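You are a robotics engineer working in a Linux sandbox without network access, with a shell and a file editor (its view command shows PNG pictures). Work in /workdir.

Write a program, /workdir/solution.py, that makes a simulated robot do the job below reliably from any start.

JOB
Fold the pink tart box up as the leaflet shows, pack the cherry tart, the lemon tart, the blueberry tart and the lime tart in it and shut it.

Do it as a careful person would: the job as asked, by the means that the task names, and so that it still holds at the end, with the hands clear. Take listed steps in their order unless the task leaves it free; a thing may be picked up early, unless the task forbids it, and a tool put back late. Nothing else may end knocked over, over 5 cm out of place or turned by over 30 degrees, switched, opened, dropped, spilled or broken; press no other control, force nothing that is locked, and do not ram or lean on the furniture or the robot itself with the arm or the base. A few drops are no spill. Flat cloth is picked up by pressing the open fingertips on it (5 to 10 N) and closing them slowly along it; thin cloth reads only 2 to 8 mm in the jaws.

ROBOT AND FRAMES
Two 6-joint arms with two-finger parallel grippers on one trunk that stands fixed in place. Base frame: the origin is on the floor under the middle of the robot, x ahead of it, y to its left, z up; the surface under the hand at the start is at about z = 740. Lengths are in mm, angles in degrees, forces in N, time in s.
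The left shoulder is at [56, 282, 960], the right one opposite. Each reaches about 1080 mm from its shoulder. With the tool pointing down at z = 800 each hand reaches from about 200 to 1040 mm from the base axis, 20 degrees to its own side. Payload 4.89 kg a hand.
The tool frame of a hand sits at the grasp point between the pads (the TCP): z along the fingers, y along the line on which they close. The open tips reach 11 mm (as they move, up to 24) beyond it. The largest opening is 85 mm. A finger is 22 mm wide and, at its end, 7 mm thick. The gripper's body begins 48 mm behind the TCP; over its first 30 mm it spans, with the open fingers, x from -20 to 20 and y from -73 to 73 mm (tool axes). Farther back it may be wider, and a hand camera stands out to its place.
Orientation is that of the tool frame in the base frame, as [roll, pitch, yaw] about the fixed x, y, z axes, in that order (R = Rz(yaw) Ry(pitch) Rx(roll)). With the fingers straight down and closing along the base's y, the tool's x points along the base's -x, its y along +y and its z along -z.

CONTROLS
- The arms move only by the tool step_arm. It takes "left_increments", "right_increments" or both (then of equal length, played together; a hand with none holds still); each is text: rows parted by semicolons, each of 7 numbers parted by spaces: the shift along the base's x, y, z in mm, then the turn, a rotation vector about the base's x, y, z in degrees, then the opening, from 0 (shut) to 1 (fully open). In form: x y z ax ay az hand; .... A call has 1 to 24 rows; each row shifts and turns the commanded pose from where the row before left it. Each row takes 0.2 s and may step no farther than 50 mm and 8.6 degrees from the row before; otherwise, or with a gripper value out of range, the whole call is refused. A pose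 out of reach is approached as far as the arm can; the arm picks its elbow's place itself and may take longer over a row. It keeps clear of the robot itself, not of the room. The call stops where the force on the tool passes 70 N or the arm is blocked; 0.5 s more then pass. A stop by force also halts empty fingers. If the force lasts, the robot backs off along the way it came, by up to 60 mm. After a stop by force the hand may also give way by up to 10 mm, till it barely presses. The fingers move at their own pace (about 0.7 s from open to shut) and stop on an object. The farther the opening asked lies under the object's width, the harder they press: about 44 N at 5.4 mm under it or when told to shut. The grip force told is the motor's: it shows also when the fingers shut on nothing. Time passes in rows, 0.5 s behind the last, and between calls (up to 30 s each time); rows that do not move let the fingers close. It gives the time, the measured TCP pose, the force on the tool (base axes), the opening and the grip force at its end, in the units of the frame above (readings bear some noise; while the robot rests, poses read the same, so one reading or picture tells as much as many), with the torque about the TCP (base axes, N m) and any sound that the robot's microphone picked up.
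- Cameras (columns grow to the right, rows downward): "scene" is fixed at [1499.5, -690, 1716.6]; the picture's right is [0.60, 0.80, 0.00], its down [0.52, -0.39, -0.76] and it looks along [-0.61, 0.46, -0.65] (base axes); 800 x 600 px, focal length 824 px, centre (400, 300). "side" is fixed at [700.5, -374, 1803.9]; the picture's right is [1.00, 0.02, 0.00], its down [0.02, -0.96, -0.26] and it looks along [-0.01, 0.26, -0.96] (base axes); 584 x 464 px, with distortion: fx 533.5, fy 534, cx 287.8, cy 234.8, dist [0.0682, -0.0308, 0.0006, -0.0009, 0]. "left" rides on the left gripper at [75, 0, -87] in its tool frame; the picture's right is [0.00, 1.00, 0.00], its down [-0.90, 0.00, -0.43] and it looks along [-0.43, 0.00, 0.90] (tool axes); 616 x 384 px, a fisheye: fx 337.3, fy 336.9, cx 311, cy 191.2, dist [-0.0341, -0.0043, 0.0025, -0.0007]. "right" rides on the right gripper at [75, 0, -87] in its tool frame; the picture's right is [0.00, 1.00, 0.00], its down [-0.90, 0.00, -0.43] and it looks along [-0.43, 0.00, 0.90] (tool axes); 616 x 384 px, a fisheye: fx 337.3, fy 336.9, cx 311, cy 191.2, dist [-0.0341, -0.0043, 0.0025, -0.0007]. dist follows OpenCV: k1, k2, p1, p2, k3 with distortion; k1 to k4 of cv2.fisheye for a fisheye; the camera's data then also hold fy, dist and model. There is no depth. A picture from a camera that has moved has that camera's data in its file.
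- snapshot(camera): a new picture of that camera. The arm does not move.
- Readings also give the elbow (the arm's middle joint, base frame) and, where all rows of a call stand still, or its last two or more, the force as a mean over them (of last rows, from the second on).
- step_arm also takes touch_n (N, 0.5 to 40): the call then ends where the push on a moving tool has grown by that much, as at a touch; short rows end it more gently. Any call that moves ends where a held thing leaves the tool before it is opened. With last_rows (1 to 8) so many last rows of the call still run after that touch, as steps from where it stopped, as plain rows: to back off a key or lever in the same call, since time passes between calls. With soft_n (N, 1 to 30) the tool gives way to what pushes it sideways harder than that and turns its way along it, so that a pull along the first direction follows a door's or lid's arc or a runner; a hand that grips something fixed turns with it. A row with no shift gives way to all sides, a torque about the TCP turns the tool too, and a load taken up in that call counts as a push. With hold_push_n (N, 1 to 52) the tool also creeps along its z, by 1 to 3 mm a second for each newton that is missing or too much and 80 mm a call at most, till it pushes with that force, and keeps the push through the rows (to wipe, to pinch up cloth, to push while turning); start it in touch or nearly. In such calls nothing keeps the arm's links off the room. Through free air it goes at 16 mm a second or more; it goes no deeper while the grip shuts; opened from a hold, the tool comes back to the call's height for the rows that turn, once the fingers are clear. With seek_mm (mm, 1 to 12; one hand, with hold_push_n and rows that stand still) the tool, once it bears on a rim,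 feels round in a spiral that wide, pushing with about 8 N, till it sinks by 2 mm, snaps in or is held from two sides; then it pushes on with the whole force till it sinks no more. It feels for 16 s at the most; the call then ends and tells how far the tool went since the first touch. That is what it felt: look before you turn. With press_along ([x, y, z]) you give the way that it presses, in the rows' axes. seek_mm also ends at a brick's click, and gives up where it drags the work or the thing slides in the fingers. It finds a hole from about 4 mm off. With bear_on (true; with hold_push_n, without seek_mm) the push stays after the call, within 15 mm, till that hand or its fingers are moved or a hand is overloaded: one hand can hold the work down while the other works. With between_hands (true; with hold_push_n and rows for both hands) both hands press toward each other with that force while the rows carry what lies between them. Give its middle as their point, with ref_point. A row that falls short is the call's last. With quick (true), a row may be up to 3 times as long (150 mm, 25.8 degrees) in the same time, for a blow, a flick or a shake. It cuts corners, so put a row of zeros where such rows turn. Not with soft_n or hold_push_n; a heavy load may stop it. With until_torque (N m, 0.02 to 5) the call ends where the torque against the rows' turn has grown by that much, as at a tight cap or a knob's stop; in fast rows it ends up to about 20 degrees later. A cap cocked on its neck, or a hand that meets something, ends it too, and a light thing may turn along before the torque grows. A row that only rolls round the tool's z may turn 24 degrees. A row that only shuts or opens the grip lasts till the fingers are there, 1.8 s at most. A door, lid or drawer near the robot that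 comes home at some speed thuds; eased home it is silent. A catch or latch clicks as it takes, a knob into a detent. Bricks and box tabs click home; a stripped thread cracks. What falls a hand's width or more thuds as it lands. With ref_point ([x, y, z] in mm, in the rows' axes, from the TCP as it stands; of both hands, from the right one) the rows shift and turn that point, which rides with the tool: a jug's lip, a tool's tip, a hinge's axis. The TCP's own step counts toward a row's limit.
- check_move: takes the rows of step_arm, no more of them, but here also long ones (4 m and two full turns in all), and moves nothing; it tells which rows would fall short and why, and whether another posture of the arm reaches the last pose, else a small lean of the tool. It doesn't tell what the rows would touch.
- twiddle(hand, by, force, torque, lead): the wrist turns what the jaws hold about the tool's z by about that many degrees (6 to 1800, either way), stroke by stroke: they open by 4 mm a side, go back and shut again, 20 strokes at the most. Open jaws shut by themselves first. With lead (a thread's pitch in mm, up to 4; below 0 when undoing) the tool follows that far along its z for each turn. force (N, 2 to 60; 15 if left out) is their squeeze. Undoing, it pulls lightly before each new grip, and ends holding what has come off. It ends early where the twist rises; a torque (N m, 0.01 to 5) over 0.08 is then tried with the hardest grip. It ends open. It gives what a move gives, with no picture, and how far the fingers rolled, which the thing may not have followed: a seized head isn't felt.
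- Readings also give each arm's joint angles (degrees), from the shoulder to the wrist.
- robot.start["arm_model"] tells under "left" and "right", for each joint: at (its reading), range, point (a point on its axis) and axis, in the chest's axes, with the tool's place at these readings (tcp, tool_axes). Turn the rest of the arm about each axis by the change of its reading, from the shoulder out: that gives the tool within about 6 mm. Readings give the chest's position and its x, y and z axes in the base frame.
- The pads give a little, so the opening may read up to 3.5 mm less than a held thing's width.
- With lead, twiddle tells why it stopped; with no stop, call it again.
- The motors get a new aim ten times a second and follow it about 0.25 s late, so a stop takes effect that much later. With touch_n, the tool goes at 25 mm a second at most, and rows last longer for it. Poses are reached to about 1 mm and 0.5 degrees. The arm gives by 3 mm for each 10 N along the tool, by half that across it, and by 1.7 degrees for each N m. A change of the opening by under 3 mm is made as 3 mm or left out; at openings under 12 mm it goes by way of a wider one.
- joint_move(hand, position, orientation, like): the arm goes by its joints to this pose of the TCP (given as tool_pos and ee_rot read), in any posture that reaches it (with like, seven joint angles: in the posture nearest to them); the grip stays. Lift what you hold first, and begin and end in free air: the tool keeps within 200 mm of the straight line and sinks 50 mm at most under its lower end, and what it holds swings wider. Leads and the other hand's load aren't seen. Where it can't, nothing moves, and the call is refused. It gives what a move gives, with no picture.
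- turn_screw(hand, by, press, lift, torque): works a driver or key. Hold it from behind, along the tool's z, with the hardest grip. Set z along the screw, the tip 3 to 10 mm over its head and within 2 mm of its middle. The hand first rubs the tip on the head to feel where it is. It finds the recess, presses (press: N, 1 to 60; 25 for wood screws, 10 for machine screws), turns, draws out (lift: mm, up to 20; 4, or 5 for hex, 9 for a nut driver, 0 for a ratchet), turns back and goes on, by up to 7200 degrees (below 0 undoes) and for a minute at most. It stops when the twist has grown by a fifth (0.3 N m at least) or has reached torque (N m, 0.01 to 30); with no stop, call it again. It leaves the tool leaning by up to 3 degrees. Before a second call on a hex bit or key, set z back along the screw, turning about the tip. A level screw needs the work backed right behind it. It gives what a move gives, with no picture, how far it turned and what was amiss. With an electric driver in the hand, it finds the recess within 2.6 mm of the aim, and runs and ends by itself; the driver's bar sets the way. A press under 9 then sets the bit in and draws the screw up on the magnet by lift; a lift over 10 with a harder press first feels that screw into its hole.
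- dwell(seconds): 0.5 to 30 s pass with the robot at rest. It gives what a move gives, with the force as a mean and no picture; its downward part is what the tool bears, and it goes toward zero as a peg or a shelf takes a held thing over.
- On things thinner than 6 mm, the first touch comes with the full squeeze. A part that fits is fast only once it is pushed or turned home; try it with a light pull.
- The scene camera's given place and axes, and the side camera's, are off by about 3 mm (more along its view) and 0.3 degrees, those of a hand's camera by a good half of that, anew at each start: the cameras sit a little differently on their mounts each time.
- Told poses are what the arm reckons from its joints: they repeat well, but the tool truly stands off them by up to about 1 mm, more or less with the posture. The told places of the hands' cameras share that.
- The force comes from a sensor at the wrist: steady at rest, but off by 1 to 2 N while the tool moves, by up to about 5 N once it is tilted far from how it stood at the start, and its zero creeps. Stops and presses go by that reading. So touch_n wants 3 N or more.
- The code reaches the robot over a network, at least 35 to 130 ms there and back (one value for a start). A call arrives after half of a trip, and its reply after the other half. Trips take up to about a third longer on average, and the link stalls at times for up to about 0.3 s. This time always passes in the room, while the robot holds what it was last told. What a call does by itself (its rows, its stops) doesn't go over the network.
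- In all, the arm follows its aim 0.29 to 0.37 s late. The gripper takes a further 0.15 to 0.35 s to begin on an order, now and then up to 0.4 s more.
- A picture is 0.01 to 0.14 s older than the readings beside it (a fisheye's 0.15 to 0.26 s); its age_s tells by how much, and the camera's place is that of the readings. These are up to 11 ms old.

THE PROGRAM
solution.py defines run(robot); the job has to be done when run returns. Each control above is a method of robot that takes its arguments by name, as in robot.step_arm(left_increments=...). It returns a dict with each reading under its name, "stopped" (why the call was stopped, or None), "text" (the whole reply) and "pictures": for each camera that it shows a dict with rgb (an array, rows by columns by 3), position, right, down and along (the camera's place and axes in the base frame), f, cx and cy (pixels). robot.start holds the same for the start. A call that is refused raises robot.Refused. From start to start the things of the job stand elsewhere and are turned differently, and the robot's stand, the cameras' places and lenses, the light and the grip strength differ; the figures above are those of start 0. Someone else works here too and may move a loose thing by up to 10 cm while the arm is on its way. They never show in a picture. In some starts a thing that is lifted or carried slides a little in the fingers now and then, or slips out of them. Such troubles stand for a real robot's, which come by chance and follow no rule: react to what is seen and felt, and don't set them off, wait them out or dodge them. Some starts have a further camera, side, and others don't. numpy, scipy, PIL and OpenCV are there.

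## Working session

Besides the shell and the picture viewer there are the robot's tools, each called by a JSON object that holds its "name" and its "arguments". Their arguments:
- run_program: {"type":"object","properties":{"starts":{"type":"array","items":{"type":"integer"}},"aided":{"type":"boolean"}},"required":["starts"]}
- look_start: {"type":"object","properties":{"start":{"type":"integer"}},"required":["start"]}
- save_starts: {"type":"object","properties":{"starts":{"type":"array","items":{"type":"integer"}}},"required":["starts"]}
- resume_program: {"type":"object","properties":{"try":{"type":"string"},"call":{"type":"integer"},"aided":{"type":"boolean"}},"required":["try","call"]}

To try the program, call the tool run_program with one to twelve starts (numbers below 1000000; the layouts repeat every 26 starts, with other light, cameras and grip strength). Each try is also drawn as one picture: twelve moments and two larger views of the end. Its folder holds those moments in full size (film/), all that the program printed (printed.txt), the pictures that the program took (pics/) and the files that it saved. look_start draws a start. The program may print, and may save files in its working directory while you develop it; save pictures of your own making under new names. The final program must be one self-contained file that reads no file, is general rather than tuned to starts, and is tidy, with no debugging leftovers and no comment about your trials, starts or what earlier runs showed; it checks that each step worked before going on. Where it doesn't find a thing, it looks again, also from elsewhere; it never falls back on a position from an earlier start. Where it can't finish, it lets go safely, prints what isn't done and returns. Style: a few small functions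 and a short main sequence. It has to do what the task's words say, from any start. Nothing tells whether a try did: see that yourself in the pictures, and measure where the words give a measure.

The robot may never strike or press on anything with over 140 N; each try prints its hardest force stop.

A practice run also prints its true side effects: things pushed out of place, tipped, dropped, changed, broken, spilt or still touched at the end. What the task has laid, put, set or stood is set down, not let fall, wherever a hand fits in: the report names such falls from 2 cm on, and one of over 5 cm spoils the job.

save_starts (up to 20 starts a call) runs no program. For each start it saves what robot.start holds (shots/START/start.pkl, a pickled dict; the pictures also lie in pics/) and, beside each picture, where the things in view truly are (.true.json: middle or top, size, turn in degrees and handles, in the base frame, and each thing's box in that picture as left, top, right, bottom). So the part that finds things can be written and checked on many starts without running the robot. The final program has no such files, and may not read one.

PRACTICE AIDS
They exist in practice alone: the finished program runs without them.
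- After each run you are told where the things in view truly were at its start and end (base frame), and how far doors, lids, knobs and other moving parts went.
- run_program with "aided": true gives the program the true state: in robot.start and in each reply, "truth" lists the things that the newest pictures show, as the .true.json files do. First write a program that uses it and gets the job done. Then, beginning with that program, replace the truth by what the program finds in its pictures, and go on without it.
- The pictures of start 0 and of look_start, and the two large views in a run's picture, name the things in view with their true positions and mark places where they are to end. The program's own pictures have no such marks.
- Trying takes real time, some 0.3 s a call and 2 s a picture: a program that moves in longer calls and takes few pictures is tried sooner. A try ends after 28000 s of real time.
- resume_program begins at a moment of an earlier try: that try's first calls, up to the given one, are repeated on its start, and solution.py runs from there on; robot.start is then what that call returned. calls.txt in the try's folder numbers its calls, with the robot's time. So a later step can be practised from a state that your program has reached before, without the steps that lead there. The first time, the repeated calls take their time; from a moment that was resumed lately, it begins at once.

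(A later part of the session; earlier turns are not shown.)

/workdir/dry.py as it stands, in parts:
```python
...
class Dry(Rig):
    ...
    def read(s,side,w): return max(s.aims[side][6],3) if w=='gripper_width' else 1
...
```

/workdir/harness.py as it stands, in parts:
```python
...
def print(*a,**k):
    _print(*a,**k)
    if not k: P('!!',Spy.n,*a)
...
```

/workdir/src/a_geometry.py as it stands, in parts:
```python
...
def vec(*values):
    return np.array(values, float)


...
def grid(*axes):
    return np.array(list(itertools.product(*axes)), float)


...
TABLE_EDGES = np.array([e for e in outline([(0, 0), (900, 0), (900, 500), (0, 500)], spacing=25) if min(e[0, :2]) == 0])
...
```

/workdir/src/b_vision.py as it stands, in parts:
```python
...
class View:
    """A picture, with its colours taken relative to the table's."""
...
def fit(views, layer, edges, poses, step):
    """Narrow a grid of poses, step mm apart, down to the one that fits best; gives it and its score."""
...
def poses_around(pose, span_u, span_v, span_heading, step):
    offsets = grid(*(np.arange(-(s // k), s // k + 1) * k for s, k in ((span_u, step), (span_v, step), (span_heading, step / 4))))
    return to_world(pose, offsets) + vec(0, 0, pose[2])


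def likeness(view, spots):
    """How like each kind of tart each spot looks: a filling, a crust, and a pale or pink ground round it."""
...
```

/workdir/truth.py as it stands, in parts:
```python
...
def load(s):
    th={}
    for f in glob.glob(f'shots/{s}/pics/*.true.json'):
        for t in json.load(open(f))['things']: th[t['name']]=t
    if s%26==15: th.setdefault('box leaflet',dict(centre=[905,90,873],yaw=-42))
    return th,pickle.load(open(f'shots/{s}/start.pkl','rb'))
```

{"name": "run_program", "arguments": {"starts": [58,33,34,36,37,42,43,44,45,73,50,61], "aided": true}}

```text
start 58: the program ran to its end; ended at 1220 s after 572 calls; force stops 0; side effects: none; picture: runs/077_start58/film.png
truly, at the start (base frame, mm): pink tart box middle [586.0, -33.0, 741.0], turned -117.0 degrees; cherry tart middle [281.0, -49.0, 750.0], turned 22.0 degrees; pink tart box inside top [588.0, -34.0, 743.0], turned -117.0 degrees; lemon tart middle [292.0, 71.0, 750.0], turned 115.0 degrees; blueberry tart middle [1065.0, -126.0, 750.0], turned -10.0 degrees; lime tart middle [859.0, 52.0, 750.0], turned 89.0 degrees; box leaflet middle [771.0, 243.0, 873.0], turned 2.0 degrees; pink tart box left front ear middle [535.0, 114.0, 741.0], turned to -0.0 degrees (shut 90.0, open 0.0); pink tart box right back ear middle [637.0, -179.0, 741.0], turned to 0.0 degrees (shut 90.0, open 0.0); pink tart box right side middle [537.0, -128.0, 741.0], turned to -0.0 degrees (shut 90.0, open 0.0); pink tart box left side middle [636.0, 62.0, 741.0], turned to -0.0 degrees (shut 90.0, open 0.0); pink tart box right lid wing middle [740.0, -221.0, 741.0], turned to 0.0 degrees (shut 90.0, open 0.0); pink tart box front wall middle [487.0, 18.0, 741.0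], turned to -0.0 degrees (shut 90.0, open 0.0); pink tart box wall top middle [461.0, 32.0, 741.0], turned to -0.0 degrees (shut 90.0, open 0.0); pink tart box right front ear middle [437.0, -77.0, 741.0], turned to -0.0 degrees (shut 90.0, open 0.0); pink tart box back wall middle [686.0, -84.0, 741.0], turned to -0.0 degrees (shut 90.0, open 0.0)
truly, at the end (base frame, mm): pink tart box middle [510.0, -106.0, 741.0], turned -103.0 degrees; cherry tart middle [475.0, -130.0, 753.0], turned 21.0 degrees; pink tart box inside top [512.0, -106.0, 743.0], turned -103.0 degrees; lemon tart middle [539.0, -147.0, 753.0], turned 4.0 degrees; blueberry tart middle [553.0, -82.0, 753.0], turned 2.0 degrees; lime tart middle [488.0, -69.0, 753.0], turned 12.0 degrees
truly, parts that move: pink tart box left front ear turns from 90 (shut) to 0 (open) degrees: -0 at the start, -19.1 to 148.1 on the way, 89.6 at the end; pink tart box right back ear turns from 90 (shut) to 0 (open) degrees: 0 at the start, -18.9 to 172 on the way, 89.6 at the end; pink tart box right side turns from 90 (shut) to 0 (open) degrees: -0 at the start, -0 to 143.7 on the way, 89.5 at the end; pink tart box left side turns from 90 (shut) to 0 (open) degrees: -0 at the start, -0 to 143.7 on the way, 89.5 at the end; pink tart box right lid wing turns from 90 (shut) to 0 (open) degrees: 0 at the start, 0 to 172 on the way, 90.4 at the end; pink tart box front wall turns from 90 (shut) to 0 (open) degrees: -0 at the start, -0 to 92.1 on the way, 89.4 at the end; pink tart box wall top turns from 90 (shut) to 0 (open) degrees: -0 at the start, -0 to 97.7 on the way, 89.7 at the end; pink tart box right front ear turns from 90 (shut) to 0 (open) degrees: -0 at the start, -19 to 149.4 on the way, 89.6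 at the end
stage_tarts: there is no tart in the jaws

start 33: the program ran to its end; ended at 1023 s after 465 calls; force stops 0; side effects: none; picture: runs/077_start33/film.png
truly, at the start (base frame, mm): pink tart box middle [533.0, -99.0, 741.0], turned -114.0 degrees; cherry tart middle [297.0, -127.0, 750.0], turned -81.0 degrees; pink tart box inside top [534.0, -99.0, 743.0], turned -114.0 degrees; lemon tart middle [257.0, 47.0, 750.0], turned 19.0 degrees; blueberry tart middle [951.0, 54.0, 750.0], turned -175.0 degrees; lime tart middle [956.0, -110.0, 750.0], turned 21.0 degrees; pink tart box right back ear middle [591.0, -242.0, 741.0], turned to 0.0 degrees (shut 90.0, open 0.0); pink tart box right side middle [489.0, -196.0, 741.0], turned to -0.0 degrees (shut 90.0, open 0.0); box leaflet middle [731.0, 272.0, 873.0], turned -3.0 degrees; pink tart box left front ear middle [474.0, 45.0, 741.0], turned to -0.0 degrees (shut 90.0, open 0.0); pink tart box back wall middle [635.0, -144.0, 741.0], turned to -0.0 degrees (shut 90.0, open 0.0); pink tart box right lid wing middle [697.0, -277.0, 741.0], turned to 0.0 degrees (shut 90.0, open 0.0); pink tart box left side middle [576.0, -1.0, 741.0], turned to -0.0 degrees (shut 90.0, open 0.0); pink tart box lid middle [733.0, -188.0, 741.0], turned to -0.0 degrees (shut 90.0, open 0.0); pink tart box right front ear middle [387.0, -151.0, 741.0], turned to -0.0 degrees (shut 90.0, open 0.0); pink tart box front wall middle [430.0, -53.0, 741.0], turned to -0.0 degrees (shut 90.0, open 0.0)
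truly, at the end (base frame, mm): pink tart box middle [521.0, -88.0, 741.0], turned -99.0 degrees; cherry tart middle [486.0, -114.0, 753.0], turned -165.0 degrees; pink tart box inside top [523.0, -88.0, 743.0], turned -99.0 degrees; lemon tart middle [551.0, -125.0, 753.0], turned -102.0 degrees; blueberry tart middle [561.0, -59.0, 753.0], turned -149.0 degrees; lime tart middle [496.0, -51.0, 753.0], turned -54.0 degrees
truly, parts that move: pink tart box right back ear turns from 90 (shut) to 0 (open) degrees: 0 at the start, -19.2 to 172 on the way, 89.6 at the end; pink tart box right side turns from 90 (shut) to 0 (open) degrees: -0 at the start, -0 to 143.8 on the way, 89.5 at the end; pink tart box left front ear turns from 90 (shut) to 0 (open) degrees: -0 at the start, -18.4 to 148 on the way, 89.6 at the end; pink tart box back wall turns from 90 (shut) to 0 (open) degrees: -0 at the start, -2.1 to 90.5 on the way, 90 at the end; pink tart box right lid wing turns from 90 (shut) to 0 (open) degrees: 0 at the start, 0 to 172 on the way, 90.7 at the end; pink tart box left side turns from 90 (shut) to 0 (open) degrees: -0 at the start, -0 to 143.4 on the way, 89.5 at the end; pink tart box lid turns from 90 (shut) to 0 (open) degrees: -0 at the start, -1.3 to 92.3 on the way, 92.3 at the end; pink tart box right front ear turns from 90 (shut) to 0 (open) degrees: -0 at the start, -19.3 to 147 on the way, 89.6 at the end

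start 34: the program ran to its end; ended at 201 s after 125 calls; force stops 0; side effects: none; picture: runs/077_start34/film.png
truly, at the start (base frame, mm): pink tart box middle [625.0, 3.0, 741.0], turned -84.0 degrees; cherry tart middle [357.0, -78.0, 750.0], turned 143.0 degrees; pink tart box inside top [627.0, 3.0, 743.0], turned -84.0 degrees; lemon tart middle [302.0, 70.0, 750.0], turned 177.0 degrees; blueberry tart middle [930.0, -156.0, 750.0], turned -33.0 degrees; lime tart middle [1037.0, -68.0, 750.0], turned -44.0 degrees; box leaflet middle [598.0, 262.0, 873.0], turned -3.0 degrees; pink tart box left side middle [614.0, 110.0, 741.0], turned to -0.0 degrees (shut 90.0, open 0.0); pink tart box left back ear middle [725.0, 121.0, 741.0], turned to 0.0 degrees (shut 90.0, open 0.0); pink tart box left front ear middle [502.0, 98.0, 741.0], turned to -0.0 degrees (shut 90.0, open 0.0); pink tart box back wall middle [737.0, 15.0, 741.0], turned to -0.0 degrees (shut 90.0, open 0.0); pink tart box front wall middle [513.0, -9.0, 741.0], turned to -0.0 degrees (shut 90.0, open 0.0); pink tart box wall top middle [485.0, -12.0, 741.0], turned to -0.0 degrees (shut 90.0, open 0.0); pink tart box left lid wing middle [836.0, 123.0, 741.0], turned to 0.0 degrees (shut 90.0, open 0.0); pink tart box inner wall middle [456.0, -15.0, 741.0], turned to -0.0 degrees (shut 90.0, open 0.0); pink tart box lid middle [843.0, 26.0, 741.0], turned to 0.0 degrees (shut 90.0, open 0.0)
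truly, at the end (base frame, mm): pink tart box middle [625.0, 3.0, 741.0], turned -84.0 degrees; cherry tart middle [357.0, -78.0, 750.0], turned 143.0 degrees; pink tart box inside top [627.0, 3.0, 743.0], turned -84.0 degrees; lemon tart middle [302.0, 70.0, 750.0], turned 177.0 degrees; blueberry tart middle [930.0, -156.0, 750.0], turned -33.0 degrees; lime tart middle [1037.0, -68.0, 750.0], turned -44.0 degrees; box leaflet middle [598.0, 262.0, 873.0], turned -3.0 degrees
truly, parts that move: pink tart box left side turns from 90 (shut) to 0 (open) degrees: -0 at the start, -0 to -0 on the way, -0 at the end; pink tart box left back ear turns from 90 (shut) to 0 (open) degrees: 0 at the start, 0 to 0 on the way, 0 at the end; pink tart box left front ear turns from 90 (shut) to 0 (open) degrees: -0 at the start, -0 to -0 on the way, -0 at the end; pink tart box back wall turns from 90 (shut) to 0 (open) degrees: -0 at the start, -0 to -0 on the way, -0 at the end; pink tart box front wall turns from 90 (shut) to 0 (open) degrees: -0 at the start, -0 to -0 on the way, -0 at the end; pink tart box wall top turns from 90 (shut) to 0 (open) degrees: -0 at the start, -0 to -0 on the way, -0 at the end; pink tart box left lid wing turns from 90 (shut) to 0 (open) degrees: 0 at the start, 0 to 0 on the way, 0 at the end; pink tart box inner wall turns from 90 (shut) to 0 (open) degrees: -0 at the start, -0 to -0 on the way, -0 at the end
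survey: not all tarts were found
survey: not all tarts were found
survey: not all tarts were found
survey: not all tarts were found
Not done: survey, stage_tarts, fold_side, haul, true_up, stage_tarts, fold_side, fold_side, fold_ears, fold_ears, fold_front, fold_wing, fold_wing, fold_flap, raise_back, pack, pack, pack, pack, shut

start 36: the program ran to its end; ended at 1059 s after 483 calls; force stops 0; side effects: none; picture: runs/077_start36/film.png
truly, at the start (base frame, mm): pink tart box middle [571.0, -4.0, 741.0], turned -95.0 degrees; cherry tart middle [335.0, -106.0, 750.0], turned 70.0 degrees; pink tart box inside top [572.0, -4.0, 743.0], turned -95.0 degrees; lemon tart middle [403.0, 190.0, 750.0], turned 143.0 degrees; blueberry tart middle [987.0, -104.0, 750.0], turned 72.0 degrees; lime tart middle [931.0, 94.0, 750.0], turned -180.0 degrees; box leaflet middle [695.0, 244.0, 873.0], turned 2.0 degrees; pink tart box right side middle [562.0, -111.0, 741.0], turned to -0.0 degrees (shut 90.0, open 0.0); pink tart box right front ear middle [450.0, -102.0, 741.0], turned to -0.0 degrees (shut 90.0, open 0.0); pink tart box right back ear middle [673.0, -120.0, 741.0], turned to 0.0 degrees (shut 90.0, open 0.0); pink tart box front wall middle [459.0, 5.0, 741.0], turned to -0.0 degrees (shut 90.0, open 0.0); pink tart box wall top middle [430.0, 7.0, 741.0], turned to -0.0 degrees (shut 90.0, open 0.0); pink tart box inner wall middle [402.0, 10.0, 741.0], turned to -0.0 degrees (shut 90.0, open 0.0); pink tart box back wall middle [682.0, -13.0, 741.0], turned to -0.0 degrees (shut 90.0, open 0.0); pink tart box left side middle [579.0, 103.0, 741.0], turned to -0.0 degrees (shut 90.0, open 0.0); pink tart box left front ear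 middle [467.0, 112.0, 741.0], turned to -0.0 degrees (shut 90.0, open 0.0)
truly, at the end (base frame, mm): pink tart box middle [517.0, -113.0, 741.0], turned -99.0 degrees; cherry tart middle [479.0, -142.0, 753.0], turned 60.0 degrees; pink tart box inside top [519.0, -113.0, 743.0], turned -99.0 degrees; lemon tart middle [545.0, -151.0, 753.0], turned 35.0 degrees; blueberry tart middle [556.0, -89.0, 753.0], turned 85.0 degrees; lime tart middle [489.0, -72.0, 753.0], turned 93.0 degrees
truly, parts that move: pink tart box right side turns from 90 (shut) to 0 (open) degrees: -0 at the start, -0 to 144.4 on the way, 89.5 at the end; pink tart box right front ear turns from 90 (shut) to 0 (open) degrees: -0 at the start, -20.7 to 146.9 on the way, 89.6 at the end; pink tart box right back ear turns from 90 (shut) to 0 (open) degrees: 0 at the start, -20.6 to 172 on the way, 89.7 at the end; pink tart box front wall turns from 90 (shut) to 0 (open) degrees: -0 at the start, -0 to 94.3 on the way, 89.4 at the end; pink tart box wall top turns from 90 (shut) to 0 (open) degrees: -0 at the start, -0 to 98.3 on the way, 90 at the end; pink tart box inner wall turns from 90 (shut) to 0 (open) degrees: -0 at the start, -0 to 108.5 on the way, 89.2 at the end; pink tart box back wall turns from 90 (shut) to 0 (open) degrees: -0 at the start, -2.2 to 90.5 on the way, 90.2 at the end; pink tart box left side turns from 90 (shut) to 0 (open) degrees: -0 at the start, -0 to 143.1 on the way, 89.5 at the end

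start 37: the program ran to its end; ended at 1140 s after 515 calls; force stops 0; side effects: none; picture: runs/077_start37/film.png
truly, at the start (base frame, mm): pink tart box middle [572.0, -110.0, 741.0], turned -110.0 degrees; cherry tart middle [345.0, -201.0, 750.0], turned -22.0 degrees; pink tart box inside top [574.0, -111.0, 743.0], turned -110.0 degrees; lemon tart middle [332.0, 23.0, 750.0], turned -115.0 degrees; blueberry tart middle [962.0, -86.0, 750.0], turned 94.0 degrees; lime tart middle [1008.0, 73.0, 750.0], turned -61.0 degrees; box leaflet middle [687.0, 200.0, 873.0], turned 7.0 degrees; pink tart box right back ear middle [641.0, -249.0, 741.0], turned to 0.0 degrees (shut 90.0, open 0.0); pink tart box right side middle [536.0, -211.0, 741.0], turned to -0.0 degrees (shut 90.0, open 0.0); pink tart box back wall middle [678.0, -148.0, 741.0], turned to -0.0 degrees (shut 90.0, open 0.0); pink tart box right lid wing middle [748.0, -277.0, 741.0], turned to 0.0 degrees (shut 90.0, open 0.0); pink tart box right front ear middle [430.0, -172.0, 741.0], turned to -0.0 degrees (shut 90.0, open 0.0); pink tart box lid middle [778.0, -185.0, 741.0], turned to 0.0 degrees (shut 90.0, open 0.0); pink tart box front wall middle [467.0, -72.0, 741.0], turned to -0.0 degrees (shut 90.0, open 0.0); pink tart box left back ear middle [714.0, -48.0, 741.0], turned to 0.0 degrees (shut 90.0, open 0.0); pink tart box wall top middle [439.0, -62.0, 741.0], turned to -0.0 degrees (shut 90.0, open 0.0)
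truly, at the end (base frame, mm): pink tart box middle [501.0, -148.0, 741.0], turned -104.0 degrees; cherry tart middle [463.0, -170.0, 753.0], turned -37.0 degrees; pink tart box inside top [503.0, -148.0, 743.0], turned -104.0 degrees; lemon tart middle [526.0, -189.0, 753.0], turned 134.0 degrees; blueberry tart middle [544.0, -123.0, 753.0], turned 113.0 degrees; lime tart middle [480.0, -107.0, 753.0], turned -148.0 degrees
truly, parts that move: pink tart box right back ear turns from 90 (shut) to 0 (open) degrees: 0 at the start, -20.1 to 172 on the way, 89.6 at the end; pink tart box right side turns from 90 (shut) to 0 (open) degrees: -0 at the start, -0 to 144.2 on the way, 89.5 at the end; pink tart box back wall turns from 90 (shut) to 0 (open) degrees: -0 at the start, -1.8 to 90.5 on the way, 90 at the end; pink tart box right lid wing turns from 90 (shut) to 0 (open) degrees: 0 at the start, 0 to 172 on the way, 90.4 at the end; pink tart box right front ear turns from 90 (shut) to 0 (open) degrees: -0 at the start, -20.1 to 148.8 on the way, 89.6 at the end; pink tart box lid turns from 90 (shut) to 0 (open) degrees: 0 at the start, -0.8 to 92.4 on the way, 92.4 at the end; pink tart box front wall turns from 90 (shut) to 0 (open) degrees: -0 at the start, -0 to 93.8 on the way, 89.4 at the end; pink tart box left back ear turns from 90 (shut) to 0 (open) degrees: 0 at the start, -17.3 to 172 on the way, 90 at the end

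start 42: the program ran to its end; ended at 1105 s after 537 calls; force stops 0; side effects: none; picture: runs/077_start42/film.png
truly, at the start (base frame, mm): pink tart box middle [542.0, 23.0, 741.0], turned -92.0 degrees; cherry tart middle [274.0, -183.0, 750.0], turned 72.0 degrees; pink tart box inside top [544.0, 23.0, 743.0], turned -92.0 degrees; lemon tart middle [259.0, 40.0, 750.0], turned 89.0 degrees; blueberry tart middle [1059.0, -69.0, 750.0], turned 75.0 degrees; lime tart middle [948.0, -146.0, 750.0], turned 134.0 degrees; pink tart box left side middle [546.0, 130.0, 741.0], turned to -0.0 degrees (shut 90.0, open 0.0); pink tart box left front ear middle [434.0, 134.0, 741.0], turned to -0.0 degrees (shut 90.0, open 0.0); pink tart box left back ear middle [658.0, 125.0, 741.0], turned to 0.0 degrees (shut 90.0, open 0.0); box leaflet middle [752.0, 242.0, 873.0], turned -5.0 degrees; pink tart box front wall middle [430.0, 27.0, 741.0], turned to -0.0 degrees (shut 90.0, open 0.0); pink tart box back wall middle [654.0, 19.0, 741.0], turned to -0.0 degrees (shut 90.0, open 0.0); pink tart box wall top middle [401.0, 29.0, 741.0], turned to -0.0 degrees (shut 90.0, open 0.0); pink tart box inner wall middle [373.0, 30.0, 741.0], turned to -0.0 degrees (shut 90.0, open 0.0); pink tart box left lid wing middle [768.0, 111.0, 741.0], turned to 0.0 degrees (shut 90.0, open 0.0); pink tart box right side middle [538.0, -84.0, 741.0], turned to -0.0 degrees (shut 90.0, open 0.0)
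truly, at the end (base frame, mm): pink tart box middle [518.0, -104.0, 741.0], turned -102.0 degrees; cherry tart middle [481.0, -130.0, 753.0], turned 49.0 degrees; pink tart box inside top [519.0, -105.0, 743.0], turned -102.0 degrees; lemon tart middle [546.0, -146.0, 753.0], turned -33.0 degrees; blueberry tart middle [559.0, -80.0, 753.0], turned 90.0 degrees; lime tart middle [498.0, -66.0, 753.0], turned 57.0 degrees
truly, parts that move: pink tart box left side turns from 90 (shut) to 0 (open) degrees: -0 at the start, -0 to 143.7 on the way, 89.5 at the end; pink tart box left front ear turns from 90 (shut) to 0 (open) degrees: -0 at the start, -18.8 to 151.1 on the way, 89.6 at the end; pink tart box left back ear turns from 90 (shut) to 0 (open) degrees: 0 at the start, -18.8 to 172 on the way, 89.7 at the end; pink tart box front wall turns from 90 (shut) to 0 (open) degrees: -0 at the start, -0 to 91.6 on the way, 89.4 at the end; pink tart box back wall turns from 90 (shut) to 0 (open) degrees: -0 at the start, -2 to 90.5 on the way, 90.2 at the end; pink tart box wall top turns from 90 (shut) to 0 (open) degrees: -0 at the start, -0 to 97.9 on the way, 90.4 at the end; pink tart box inner wall turns from 90 (shut) to 0 (open) degrees: -0 at the start, -0 to 108.6 on the way, 88.8 at the end; pink tart box left lid wing turns from 90 (shut) to 0 (open) degrees: 0 at the start, 0 to 172 on the way, 92.6 at the end
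pack: there is no tart in the jaws

start 43: the program ran to its end; ended at 1124 s after 507 calls; force stops 1, the hardest at 70 N; side effects: none; picture: runs/077_start43/film.png
truly, at the start (base frame, mm): pink tart box middle [648.0, -109.0, 741.0], turned -113.0 degrees; cherry tart middle [361.0, -126.0, 750.0], turned 40.0 degrees; pink tart box inside top [650.0, -109.0, 743.0], turned -113.0 degrees; lemon tart middle [355.0, 141.0, 750.0], turned -151.0 degrees; blueberry tart middle [897.0, 71.0, 750.0], turned -13.0 degrees; lime tart middle [990.0, 62.0, 750.0], turned -47.0 degrees; box leaflet middle [704.0, 239.0, 873.0], turned 3.0 degrees; pink tart box right back ear middle [710.0, -250.0, 741.0], turned to 0.0 degrees (shut 90.0, open 0.0); pink tart box right lid wing middle [816.0, -284.0, 741.0], turned to 0.0 degrees (shut 90.0, open 0.0); pink tart box right side middle [607.0, -207.0, 741.0], turned to -0.0 degrees (shut 90.0, open 0.0); pink tart box back wall middle [752.0, -152.0, 741.0], turned to -0.0 degrees (shut 90.0, open 0.0); pink tart box lid middle [850.0, -193.0, 741.0], turned to -0.0 degrees (shut 90.0, open 0.0); pink tart box left front ear middle [586.0, 34.0, 741.0], turned to -0.0 degrees (shut 90.0, open 0.0); pink tart box lid flap middle [945.0, -233.0, 741.0], turned to 0.0 degrees (shut 90.0, open 0.0); pink tart box right front ear middle [503.0, -164.0, 741.0], turned to -0.0 degrees (shut 90.0, open 0.0); pink tart box inner wall middle [492.0, -43.0, 741.0], turned to -0.0 degrees (shut 90.0, open 0.0)
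truly, at the end (base frame, mm): pink tart box middle [538.0, -123.0, 741.0], turned -98.0 degrees; cherry tart middle [501.0, -148.0, 753.0], turned 44.0 degrees; pink tart box inside top [540.0, -123.0, 743.0], turned -98.0 degrees; lemon tart middle [568.0, -161.0, 753.0], turned 135.0 degrees; blueberry tart middle [578.0, -92.0, 753.0], turned -8.0 degrees; lime tart middle [513.0, -85.0, 753.0], turned -132.0 degrees
truly, parts that move: pink tart box right back ear turns from 90 (shut) to 0 (open) degrees: 0 at the start, -19.6 to 172 on the way, 89.7 at the end; pink tart box right lid wing turns from 90 (shut) to 0 (open) degrees: 0 at the start, 0 to 172 on the way, 91.1 at the end; pink tart box right side turns from 90 (shut) to 0 (open) degrees: -0 at the start, -0 to 144 on the way, 89.5 at the end; pink tart box back wall turns from 90 (shut) to 0 (open) degrees: -0 at the start, -2.6 to 90.5 on the way, 90.1 at the end; pink tart box lid turns from 90 (shut) to 0 (open) degrees: -0 at the start, -0.8 to 92.2 on the way, 92.2 at the end; pink tart box left front ear turns from 90 (shut) to 0 (open) degrees: -0 at the start, -17 to 148.5 on the way, 89.6 at the end; pink tart box lid flap turns from 90 (shut) to 0 (open) degrees: 0 at the start, 0 to 112.9 on the way, 87.8 at the end; pink tart box right front ear turns from 90 (shut) to 0 (open) degrees: -0 at the start, -19.7 to 146.5 on the way, 89.6 at the end
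fold_side: the right arm stopped in row 7 (left hand): the force on the tool passed its limit at 70 N (the readings are from after the stop); the commanded pose is now the measured one

start 44: the program ran to its end; ended at 1052 s after 485 calls; force stops 0; side effects: none; picture: runs/077_start44/film.png
truly, at the start (base frame, mm): pink tart box middle [552.0, -30.0, 741.0], turned -122.0 degrees; cherry tart middle [317.0, -94.0, 750.0], turned 152.0 degrees; pink tart box inside top [554.0, -31.0, 743.0], turned -122.0 degrees; lemon tart middle [351.0, 139.0, 750.0], turned 69.0 degrees; blueberry tart middle [999.0, -181.0, 750.0], turned -117.0 degrees; lime tart middle [954.0, 142.0, 750.0], turned -121.0 degrees; box leaflet middle [659.0, 272.0, 873.0], turned 0.0 degrees; pink tart box right back ear middle [591.0, -179.0, 741.0], turned to 0.0 degrees (shut 90.0, open 0.0); pink tart box right side middle [496.0, -121.0, 741.0], turned to -0.0 degrees (shut 90.0, open 0.0); pink tart box right lid wing middle [691.0, -229.0, 741.0], turned to 0.0 degrees (shut 90.0, open 0.0); pink tart box back wall middle [648.0, -89.0, 741.0], turned to -0.0 degrees (shut 90.0, open 0.0); pink tart box lid middle [739.0, -145.0, 741.0], turned to 0.0 degrees (shut 90.0, open 0.0); pink tart box right front ear middle [400.0, -62.0, 741.0], turned to -0.0 degrees (shut 90.0, open 0.0); pink tart box lid flap middle [826.0, -198.0, 741.0], turned to 0.0 degrees (shut 90.0, open 0.0); pink tart box left front ear middle [513.0, 120.0, 741.0], turned to -0.0 degrees (shut 90.0, open 0.0); pink tart box front wall middle [457.0, 29.0, 741.0], turned to -0.0 degrees (shut 90.0, open 0.0)
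truly, at the end (base frame, mm): pink tart box middle [519.0, -89.0, 741.0], turned -98.0 degrees; cherry tart middle [483.0, -117.0, 753.0], turned 149.0 degrees; pink tart box inside top [521.0, -89.0, 743.0], turned -98.0 degrees; lemon tart middle [550.0, -126.0, 753.0], turned -45.0 degrees; blueberry tart middle [559.0, -61.0, 753.0], turned -95.0 degrees; lime tart middle [493.0, -51.0, 753.0], turned 152.0 degrees
truly, parts that move: pink tart box right back ear turns from 90 (shut) to 0 (open) degrees: 0 at the start, -19.4 to 172 on the way, 89.7 at the end; pink tart box right side turns from 90 (shut) to 0 (open) degrees: -0 at the start, -0 to 143.9 on the way, 89.5 at the end; pink tart box right lid wing turns from 90 (shut) to 0 (open) degrees: 0 at the start, 0 to 172 on the way, 90.6 at the end; pink tart box back wall turns from 90 (shut) to 0 (open) degrees: -0 at the start, -2.4 to 90.5 on the way, 90.1 at the end; pink tart box lid turns from 90 (shut) to 0 (open) degrees: 0 at the start, -0.8 to 92.2 on the way, 92.2 at the end; pink tart box right front ear turns from 90 (shut) to 0 (open) degrees: -0 at the start, -19.4 to 149.2 on the way, 89.6 at the end; pink tart box lid flap turns from 90 (shut) to 0 (open) degrees: 0 at the start, 0 to 110.8 on the way, 87.8 at the end; pink tart box left front ear turns from 90 (shut) to 0 (open) degrees: -0 at the start, -19.2 to 147.5 on the way, 89.6 at the end

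start 45: the program ran to its end; ended at 1056 s after 495 calls; force stops 0; side effects: none; picture: runs/077_start45/film.png
truly, at the start (base frame, mm): pink tart box middle [539.0, -69.0, 741.0], turned -104.0 degrees; cherry tart middle [360.0, -238.0, 750.0], turned 133.0 degrees; pink tart box inside top [541.0, -70.0, 743.0], turned -104.0 degrees; lemon tart middle [251.0, -189.0, 750.0], turned 20.0 degrees; blueberry tart middle [958.0, -54.0, 750.0], turned -150.0 degrees; lime tart middle [925.0, -161.0, 750.0], turned -106.0 degrees; box leaflet middle [664.0, 219.0, 873.0], turned 2.0 degrees; pink tart box left side middle [566.0, 35.0, 741.0], turned to -0.0 degrees (shut 90.0, open 0.0); pink tart box left back ear middle [674.0, 7.0, 741.0], turned to 0.0 degrees (shut 90.0, open 0.0); pink tart box left front ear middle [457.0, 62.0, 741.0], turned to -0.0 degrees (shut 90.0, open 0.0); pink tart box right back ear middle [621.0, -200.0, 741.0], turned to 0.0 degrees (shut 90.0, open 0.0); pink tart box right lid wing middle [731.0, -218.0, 741.0], turned to 0.0 degrees (shut 90.0, open 0.0); pink tart box left lid wing middle [779.0, -30.0, 741.0], turned to 0.0 degrees (shut 90.0, open 0.0); pink tart box back wall middle [648.0, -97.0, 741.0], turned to -0.0 degrees (shut 90.0, open 0.0); pink tart box right side middle [513.0, -173.0, 741.0], turned to -0.0 degrees (shut 90.0, open 0.0); pink tart box front wall middle [431.0, -42.0, 741.0], turned to -0.0 degrees (shut 90.0, open 0.0)
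truly, at the end (base frame, mm): pink tart box middle [504.0, -137.0, 741.0], turned -103.0 degrees; cherry tart middle [465.0, -159.0, 753.0], turned 136.0 degrees; pink tart box inside top [505.0, -137.0, 743.0], turned -103.0 degrees; lemon tart middle [527.0, -175.0, 753.0], turned -90.0 degrees; blueberry tart middle [546.0, -111.0, 753.0], turned -142.0 degrees; lime tart middle [480.0, -94.0, 753.0], turned 177.0 degrees
truly, parts that move: pink tart box left side turns from 90 (shut) to 0 (open) degrees: -0 at the start, -0 to 143 on the way, 89.5 at the end; pink tart box left back ear turns from 90 (shut) to 0 (open) degrees: 0 at the start, -17.2 to 172 on the way, 89.6 at the end; pink tart box left front ear turns from 90 (shut) to 0 (open) degrees: -0 at the start, -17.3 to 150.8 on the way, 89.6 at the end; pink tart box right back ear turns from 90 (shut) to 0 (open) degrees: 0 at the start, -21.1 to 172 on the way, 89.6 at the end; pink tart box right lid wing turns from 90 (shut) to 0 (open) degrees: 0 at the start, 0 to 172 on the way, 90.8 at the end; pink tart box left lid wing turns from 90 (shut) to 0 (open) degrees: 0 at the start, 0 to 172 on the way, 92.7 at the end; pink tart box back wall turns from 90 (shut) to 0 (open) degrees: -0 at the start, -1.8 to 90.5 on the way, 89.7 at the end; pink tart box right side turns from 90 (shut) to 0 (open) degrees: -0 at the start, -0 to 144.6 on the way, 89.5 at the end

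start 73: the program ran to its end; ended at 1156 s after 522 calls; force stops 0; side effects: none; picture: runs/077_start73/film.png
truly, at the start (base frame, mm): pink tart box middle [614.0, -87.0, 741.0], turned -96.0 degrees; cherry tart middle [359.0, -105.0, 750.0], turned -140.0 degrees; pink tart box inside top [616.0, -87.0, 743.0], turned -96.0 degrees; lemon tart middle [407.0, 86.0, 750.0], turned 51.0 degrees; blueberry tart middle [878.0, 65.0, 750.0], turned -146.0 degrees; lime tart middle [1018.0, 72.0, 750.0], turned -70.0 degrees; box leaflet middle [691.0, 239.0, 873.0], turned -7.0 degrees; pink tart box left front ear middle [513.0, 31.0, 741.0], turned to -0.0 degrees (shut 90.0, open 0.0); pink tart box right side middle [603.0, -194.0, 741.0], turned to -0.0 degrees (shut 90.0, open 0.0); pink tart box left side middle [625.0, 20.0, 741.0], turned to -0.0 degrees (shut 90.0, open 0.0); pink tart box right back ear middle [714.0, -205.0, 741.0], turned to 0.0 degrees (shut 90.0, open 0.0); pink tart box right front ear middle [491.0, -182.0, 741.0], turned to -0.0 degrees (shut 90.0, open 0.0); pink tart box left back ear middle [736.0, 8.0, 741.0], turned to 0.0 degrees (shut 90.0, open 0.0); pink tart box front wall middle [503.0, -75.0, 741.0], turned to -0.0 degrees (shut 90.0, open 0.0); pink tart box wall top middle [474.0, -72.0, 741.0], turned to -0.0 degrees (shut 90.0, open 0.0); pink tart box right lid wing middle [826.0, -206.0, 741.0], turned to 0.0 degrees (shut 90.0, open 0.0)
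truly, at the end (base frame, mm): pink tart box middle [515.0, -105.0, 741.0], turned -102.0 degrees; cherry tart middle [479.0, -129.0, 753.0], turned -112.0 degrees; pink tart box inside top [517.0, -105.0, 743.0], turned -102.0 degrees; lemon tart middle [541.0, -147.0, 753.0], turned -63.0 degrees; blueberry tart middle [557.0, -79.0, 753.0], turned -151.0 degrees; lime tart middle [492.0, -65.0, 753.0], turned -156.0 degrees
truly, parts that move: pink tart box left front ear turns from 90 (shut) to 0 (open) degrees: -0 at the start, -18.6 to 149.8 on the way, 89.6 at the end; pink tart box right side turns from 90 (shut) to 0 (open) degrees: -0 at the start, -0 to 144.2 on the way, 89.5 at the end; pink tart box left side turns from 90 (shut) to 0 (open) degrees: -0 at the start, -0 to 143.5 on the way, 89.5 at the end; pink tart box right back ear turns from 90 (shut) to 0 (open) degrees: 0 at the start, -20.2 to 172 on the way, 89.6 at the end; pink tart box right front ear turns from 90 (shut) to 0 (open) degrees: -0 at the start, -20.3 to 148.6 on the way, 89.6 at the end; pink tart box left back ear turns from 90 (shut) to 0 (open) degrees: 0 at the start, -18.5 to 172 on the way, 89.8 at the end; pink tart box front wall turns from 90 (shut) to 0 (open) degrees: -0 at the start, -0 to 92.8 on the way, 89.4 at the end; pink tart box wall top turns from 90 (shut) to 0 (open) degrees: -0 at the start, -0 to 97.4 on the way, 89.3 at the end

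start 50: the program ran to its end; ended at 1231 s after 569 calls; force stops 1, the hardest at 70 N; side effects: none; picture: runs/077_start50/film.png
truly, at the start (base frame, mm): pink tart box middle [603.0, -8.0, 741.0], turned -94.0 degrees; cherry tart middle [382.0, -125.0, 750.0], turned 176.0 degrees; pink tart box inside top [605.0, -8.0, 743.0], turned -94.0 degrees; lemon tart middle [298.0, 87.0, 750.0], turned -66.0 degrees; blueberry tart middle [996.0, -191.0, 750.0], turned 53.0 degrees; lime tart middle [1028.0, -11.0, 750.0], turned -119.0 degrees; box leaflet middle [733.0, 275.0, 873.0], turned -1.0 degrees; pink tart box left side middle [610.0, 99.0, 741.0], turned to -0.0 degrees (shut 90.0, open 0.0); pink tart box left back ear middle [721.0, 92.0, 741.0], turned to 0.0 degrees (shut 90.0, open 0.0); pink tart box right side middle [597.0, -115.0, 741.0], turned to -0.0 degrees (shut 90.0, open 0.0); pink tart box right back ear middle [708.0, -121.0, 741.0], turned to 0.0 degrees (shut 90.0, open 0.0); pink tart box left front ear middle [497.0, 106.0, 741.0], turned to -0.0 degrees (shut 90.0, open 0.0); pink tart box right front ear middle [484.0, -108.0, 741.0], turned to -0.0 degrees (shut 90.0, open 0.0); pink tart box left lid wing middle [831.0, 75.0, 741.0], turned to 0.0 degrees (shut 90.0, open 0.0); pink tart box right lid wing middle [819.0, -118.0, 741.0], turned to 0.0 degrees (shut 90.0, open 0.0); pink tart box back wall middle [715.0, -15.0, 741.0], turned to -0.0 degrees (shut 90.0, open 0.0)
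truly, at the end (base frame, mm): pink tart box middle [520.0, -86.0, 741.0], turned -100.0 degrees; cherry tart middle [484.0, -114.0, 753.0], turned -154.0 degrees; pink tart box inside top [522.0, -86.0, 743.0], turned -100.0 degrees; lemon tart middle [550.0, -126.0, 753.0], turned 176.0 degrees; blueberry tart middle [561.0, -60.0, 753.0], turned 72.0 degrees; lime tart middle [496.0, -50.0, 753.0], turned 159.0 degrees
truly, parts that move: pink tart box left side turns from 90 (shut) to 0 (open) degrees: -0 at the start, -0 to 143.3 on the way, 89.5 at the end; pink tart box left back ear turns from 90 (shut) to 0 (open) degrees: 0 at the start, -18.1 to 172 on the way, 89.7 at the end; pink tart box right side turns from 90 (shut) to 0 (open) degrees: -0 at the start, -0 to 143.4 on the way, 89.5 at the end; pink tart box right back ear turns from 90 (shut) to 0 (open) degrees: 0 at the start, -18.1 to 172 on the way, 89.6 at the end; pink tart box left front ear turns from 90 (shut) to 0 (open) degrees: -0 at the start, -18.1 to 150.3 on the way, 89.6 at the end; pink tart box right front ear turns from 90 (shut) to 0 (open) degrees: -0 at the start, -18.1 to 149.1 on the way, 89.6 at the end; pink tart box left lid wing turns from 90 (shut) to 0 (open) degrees: 0 at the start, 0 to 172 on the way, 92.7 at the end; pink tart box right lid wing turns from 90 (shut) to 0 (open) degrees: 0 at the start, 0 to 172 on the way, 90 at the end
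stage_tarts: there is no tart in the jaws
fold_front: the right arm stopped in row 4 (left hand): the force on the tool passed its limit at 70 N (the readings are from after the stop); the commanded pose is now the measured one

start 61: the program ran to its end; ended at 1189 s after 548 calls; force stops 0; side effects: none; picture: runs/077_start61/film.png
truly, at the start (base frame, mm): pink tart box middle [734.0, -64.0, 741.0], turned 80.0 degrees; cherry tart middle [329.0, -234.0, 750.0], turned 66.0 degrees; pink tart box inside top [733.0, -64.0, 743.0], turned 80.0 degrees; lemon tart middle [322.0, -42.0, 750.0], turned 95.0 degrees; blueberry tart middle [988.0, -97.0, 750.0], turned -119.0 degrees; lime tart middle [962.0, 112.0, 750.0], turned -120.0 degrees; box leaflet middle [603.0, 204.0, 873.0], turned -8.0 degrees; pink tart box right back ear middle [644.0, 61.0, 741.0], turned to 0.0 degrees (shut 90.0, open 0.0); pink tart box left side middle [715.0, -170.0, 741.0], turned to -0.0 degrees (shut 90.0, open 0.0); pink tart box right lid wing middle [533.0, 72.0, 741.0], turned to 0.0 degrees (shut 90.0, open 0.0); pink tart box right side middle [754.0, 41.0, 741.0], turned to -0.0 degrees (shut 90.0, open 0.0); pink tart box left back ear middle [605.0, -149.0, 741.0], turned to 0.0 degrees (shut 90.0, open 0.0); pink tart box left front ear middle [825.0, -190.0, 741.0], turned to -0.0 degrees (shut 90.0, open 0.0); pink tart box back wall middle [624.0, -44.0, 741.0], turned to -0.0 degrees (shut 90.0, open 0.0); pink tart box lid middle [519.0, -24.0, 741.0], turned to 0.0 degrees (shut 90.0, open 0.0); pink tart box left lid wing middle [498.0, -119.0, 741.0], turned to 0.0 degrees (shut 90.0, open 0.0)
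truly, at the end (base frame, mm): pink tart box middle [506.0, -135.0, 741.0], turned -107.0 degrees; cherry tart middle [467.0, -156.0, 753.0], turned 47.0 degrees; pink tart box inside top [508.0, -136.0, 743.0], turned -107.0 degrees; lemon tart middle [529.0, -178.0, 753.0], turned -36.0 degrees; blueberry tart middle [550.0, -113.0, 753.0], turned -107.0 degrees; lime tart middle [486.0, -95.0, 753.0], turned 140.0 degrees
truly, parts that move: pink tart box right back ear turns from 90 (shut) to 0 (open) degrees: 0 at the start, -20.7 to 172 on the way, 89.9 at the end; pink tart box left side turns from 90 (shut) to 0 (open) degrees: -0 at the start, -0 to 143.8 on the way, 89.5 at the end; pink tart box right lid wing turns from 90 (shut) to 0 (open) degrees: 0 at the start, 0 to 172 on the way, 90.5 at the end; pink tart box right side turns from 90 (shut) to 0 (open) degrees: -0 at the start, -0 to 144.4 on the way, 89.5 at the end; pink tart box left back ear turns from 90 (shut) to 0 (open) degrees: 0 at the start, -19.2 to 172 on the way, 89.6 at the end; pink tart box left front ear turns from 90 (shut) to 0 (open) degrees: -0 at the start, -19.2 to 146.7 on the way, 89.6 at the end; pink tart box back wall turns from 90 (shut) to 0 (open) degrees: -0 at the start, -1.6 to 90.5 on the way, 89.9 at the end; pink tart box lid turns from 90 (shut) to 0 (open) degrees: 0 at the start, -1.1 to 92.5 on the way, 92.5 at the end
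```

```bash
cd /workdir; ./L 200 '^hold\|^edge\|^confirm\|^hover\|^== [0-9] \|^== 1[0-8]\|^== 20\|^packed\|click\|^calls\|^squeeze\|^carried\|^leaflet' | cut -c1-150
```

```text
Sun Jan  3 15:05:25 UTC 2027
/workdir/runs/077_start33
shut (-1 -1 -0.82 -1) (0.84 1.89)
== 19 shut from 439 t=1018 bw=90 l=92 lf=88
/workdir/runs/077_start34
!! 31 survey: not all tarts were found
!! 62 survey: not all tarts were found
!! 93 survey: not all tarts were found
!! 124 survey: not all tarts were found
!! 125 Not done: survey, stage_tarts, fold_side, haul, true_up, stage_tarts, fold_side, fold_side, fold_ears, fold_ears, fold_front, fold_wing, fold_w
/workdir/runs/077_start36
shut (-1 -1 -0.83 -1) (1.04 2.63)
== 19 shut from 457 t=1053 bw=90 l=92 lf=88
/workdir/runs/077_start37
shut (-0.99 -0.92 -0.78 -0.98) (-2.05 1.59)
== 19 shut from 489 t=1135 bw=90 l=92 lf=88
/workdir/runs/077_start42
395 carry r[396.8 17.8 64.9] w48/0.0 F[-0 1 0] stopped in row 7 (right hand): the held thing left the tool; the commanded pose is now the measured one
!! 409 pack: there is no tart in the jaws
shut (-1 -1 -0.76 -1) (0.9 1.32)
== 19 shut from 511 t=1100 bw=90 l=92 lf=88
/workdir/runs/077_start43
45 feel_edge r[1.0 -145.9 0.3] w0/29.8 F[-1 0 1] | 2 -2 0  stopped in row 7 (left hand): the force on the tool passed its limit at 70 N (the readings 
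!! 45 fold_side: the right arm stopped in row 7 (left hand): the force on the tool passed its limit at 70 N (the readings are from after the stop); th
shut (-1 -1 -0.67 -1) (-1.26 0.14)
== 19 shut from 481 t=1119 bw=90 l=92 lf=88
/workdir/runs/077_start44
shut (-1 -1 -0.85 -1) (-0.75 1.76)
== 19 shut from 459 t=1047 bw=90 l=92 lf=88
/workdir/runs/077_start45
shut (-1 -1 -0.8 -1) (0.1 0.98)
== 19 shut from 469 t=1051 bw=90 l=93 lf=88
/workdir/runs/077_start50
!! 65 stage_tarts: there is no tart in the jaws
285 lock_front r[-55.4 0.6 12.6] w0/31.0 F[1 -1 2] | -1 -1 -0  fw=89 iw=59 lbe=79 lfe=90 ls=90 rbe=76 rfe=90 rs=90 wt=94 stopped in row 4 (left hand):
!! 285 fold_front: the right arm stopped in row 4 (left hand): the force on the tool passed its limit at 70 N (the readings are from after the stop); 
!! pry slipped left wing 7.5
shut (-1 -1 -0.86 -1) (-0.23 1.87)
== 19 shut from 543 t=1226 bw=90 l=93 lf=87
/workdir/runs/077_start58
100 carry r[470.5 86.3 18.9] w48/0.0 F[0 -0 -0] stopped in row 14 (right hand): the held thing left the tool; the commanded pose is now the measured o
!! 114 stage_tarts: there is no tart in the jaws
shut (-1 -1 -0.82 -1) (-1.54 1.15)
== 19 shut from 546 t=1214 bw=90 l=92 lf=88
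/workdir/runs/077_start61
shut (-1 -1 -0.83 -1) (-0.19 1.97)
== 19 shut from 522 t=1184 bw=90 l=92 lf=88
/workdir/runs/077_start73
!! pry slipped left wing 7.5
shut (-1 -0.99 -0.76 -1) (-1.29 1.98)
== 19 shut from 496 t=1150 bw=90 l=92 lf=88
```

```bash
cd /workdir && cat V; cat tt2.py | head -40
```

```text
#!/usr/bin/env python3
"""./V run idx... : sheet of the program's pictures"""
import sys,glob,pickle,cv2,numpy as np
d=sorted(glob.glob('/workdir/runs/%s*'%sys.argv[1]))[-1]; P=pickle.load(open(d+'/pics.pkl','rb'))
ims=[cv2.resize((P[int(i)] if int(i)<=0 else min(P,key=lambda p:abs(p[0]-int(i))))[3]['rgb'][...,::-1],(616,384)) for i in sys.argv[2:]]
ims+=[0*ims[0]]*(len(ims)%2*(len(ims)>1))
cv2.imwrite('/workdir/v.png',np.vstack([np.hstack(ims[i:i+2]) for i in range(0,len(ims),2)]))
import time,pickle,sys,glob
DBG=[]
exec(open('src/a_geometry.py').read()+open('src/b_vision.py').read()+open('src/c_arms.py').read())
from truth import load
L=pickle.load(open('layouts.pkl','rb')); sets=[]
for s in range(26): st=load(s)[1]; sets.append((s,[st['pictures'][c] for c in('scene','left','right')]))
for f in sorted(glob.glob('runs/045*/pics.pkl')+glob.glob('runs/050*/pics.pkl')+glob.glob('runs/047*/pics.pkl')):
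    s=int(f.split('start')[1].split('/')[0]); P=[p[3] for p in pickle.load(open(f,'rb'))]
    sets.append((s,[p for p in P if p['position'][2]>1030])); sets+=[(s,[p]) for p in P if p['position'][2]<1030]
CL=[];G={};bad=[]
for s,P in sets:
    tb,b,l,T=L[s%26]; V=[View(p) for p in P]; DBG.clear()
    spots=to_world(tb,grid(range(20,1000,6),range(20,620,6),[0])); spots=spots[np.minimum(*(norm(spots-shoulder(k)) for k in HAND))<1130]
    F=tarts_in(V,spots,list(T)); far=spots[np.min([norm(spots-t) for t in T.values()],0)>50]; sc=np.array([likeness(v,far,list(T)) for v in V]); i=np.unravel_index(sc.argmax(),sc.shape); bad.append((round(float(sc.max()),2),s,len(P),'none',i[0],i[1],far[i[2]].round()))
    if len(P)>1:
        e={n:round(norm(F[n]-T[n])) if n in F else None for n in T}
        if any(x is None or x>22 for x in e.values()): print(s,len(P),e)
    for sp,c,n,z in DBG:
        e=norm(T[n]-sp)
        if e<30: G.setdefault((n,len(P)==1),[]).append(c)
        else: bad.append((round(float(c),2),s,len(P),n,sp[:2].round(),round(e),round(z)))
        if len(P)==1 and e<30: CL.append('%d%s %.1f/%.2f'%(s,n[:2],e,c))
for k,v in sorted(G.items()): print(k,len(v),np.percentile(v,(0,5,20,50,100)).round(2))
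for b in sorted(bad,key=lambda b:-b[0])[:8]: print(*b)
print(*CL,sep='; ')
```

```bash
cd /workdir && cat > t.py <<'E'
import pickle,glob
exec(''.join(open(f).read() for f in sorted(glob.glob('src/[a-f]*.py'))))
PI=pickle.load(open('runs/077_start34/pics.pkl','rb')); L=pickle.load(open('layouts.pkl','rb')); tb,b,l,T=L[8]
for p in PI[:12]:
    v=View(p[3]); o=[]
    for n,t in T.items():
        k=likeness(v,t+grid(range(-10,11),range(-10,11),[0])); o.append('%s %.2f'%(n[:3],k.max()))
    print(p[0],p[1],*o)
V=[View(p[3]) for p in PI[:12]]
t0,s=fit(V[:3],"bright",TABLE_EDGES,poses_around(vec(300,-200,0),260,400,64,24),24); print(t0,s,tb)
t1,s=fit(V[:5],"bright",TABLE_EDGES,poses_around(t0,200,200,24,24),24); print(t1,s)
E
python3 t.py; ./V 077_start34 4 6 10 13
```

```text
4 scene che -0.30 lem -0.41 blu -0.24 lim -0.08
5 left che -0.17 lem -0.44 blu -1.54 lim -1.56
6 right che -0.61 lem -0.78 blu -0.82 lim -1.02
10 right che 0.08 lem -0.46 blu -0.39 lim -2.00
13 right che -0.14 lem -0.45 blu -0.58 lim -0.72
15 scene che -0.31 lem -0.42 blu -0.22 lim -0.08
18 right che -2.08 lem -2.08 blu -0.21 lim -0.28
21 right che 0.09 lem -0.53 blu -0.34 lim -0.29
23 scene che -0.35 lem -0.41 blu -0.22 lim -0.07
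26 right che -0.05 lem -1.80 blu -0.21 lim -0.26
29 right che -0.02 lem -2.08 blu -0.43 lim -0.34
31 scene che -0.32 lem -0.41 blu -0.21 lim -0.07
[ 186.375   -242.375      0.28125] 0.61673534 [ 2.15625e+02 -2.39750e+02  9.37500e-02]
[ 201.      -242.         0.28125] 0.49410453
```

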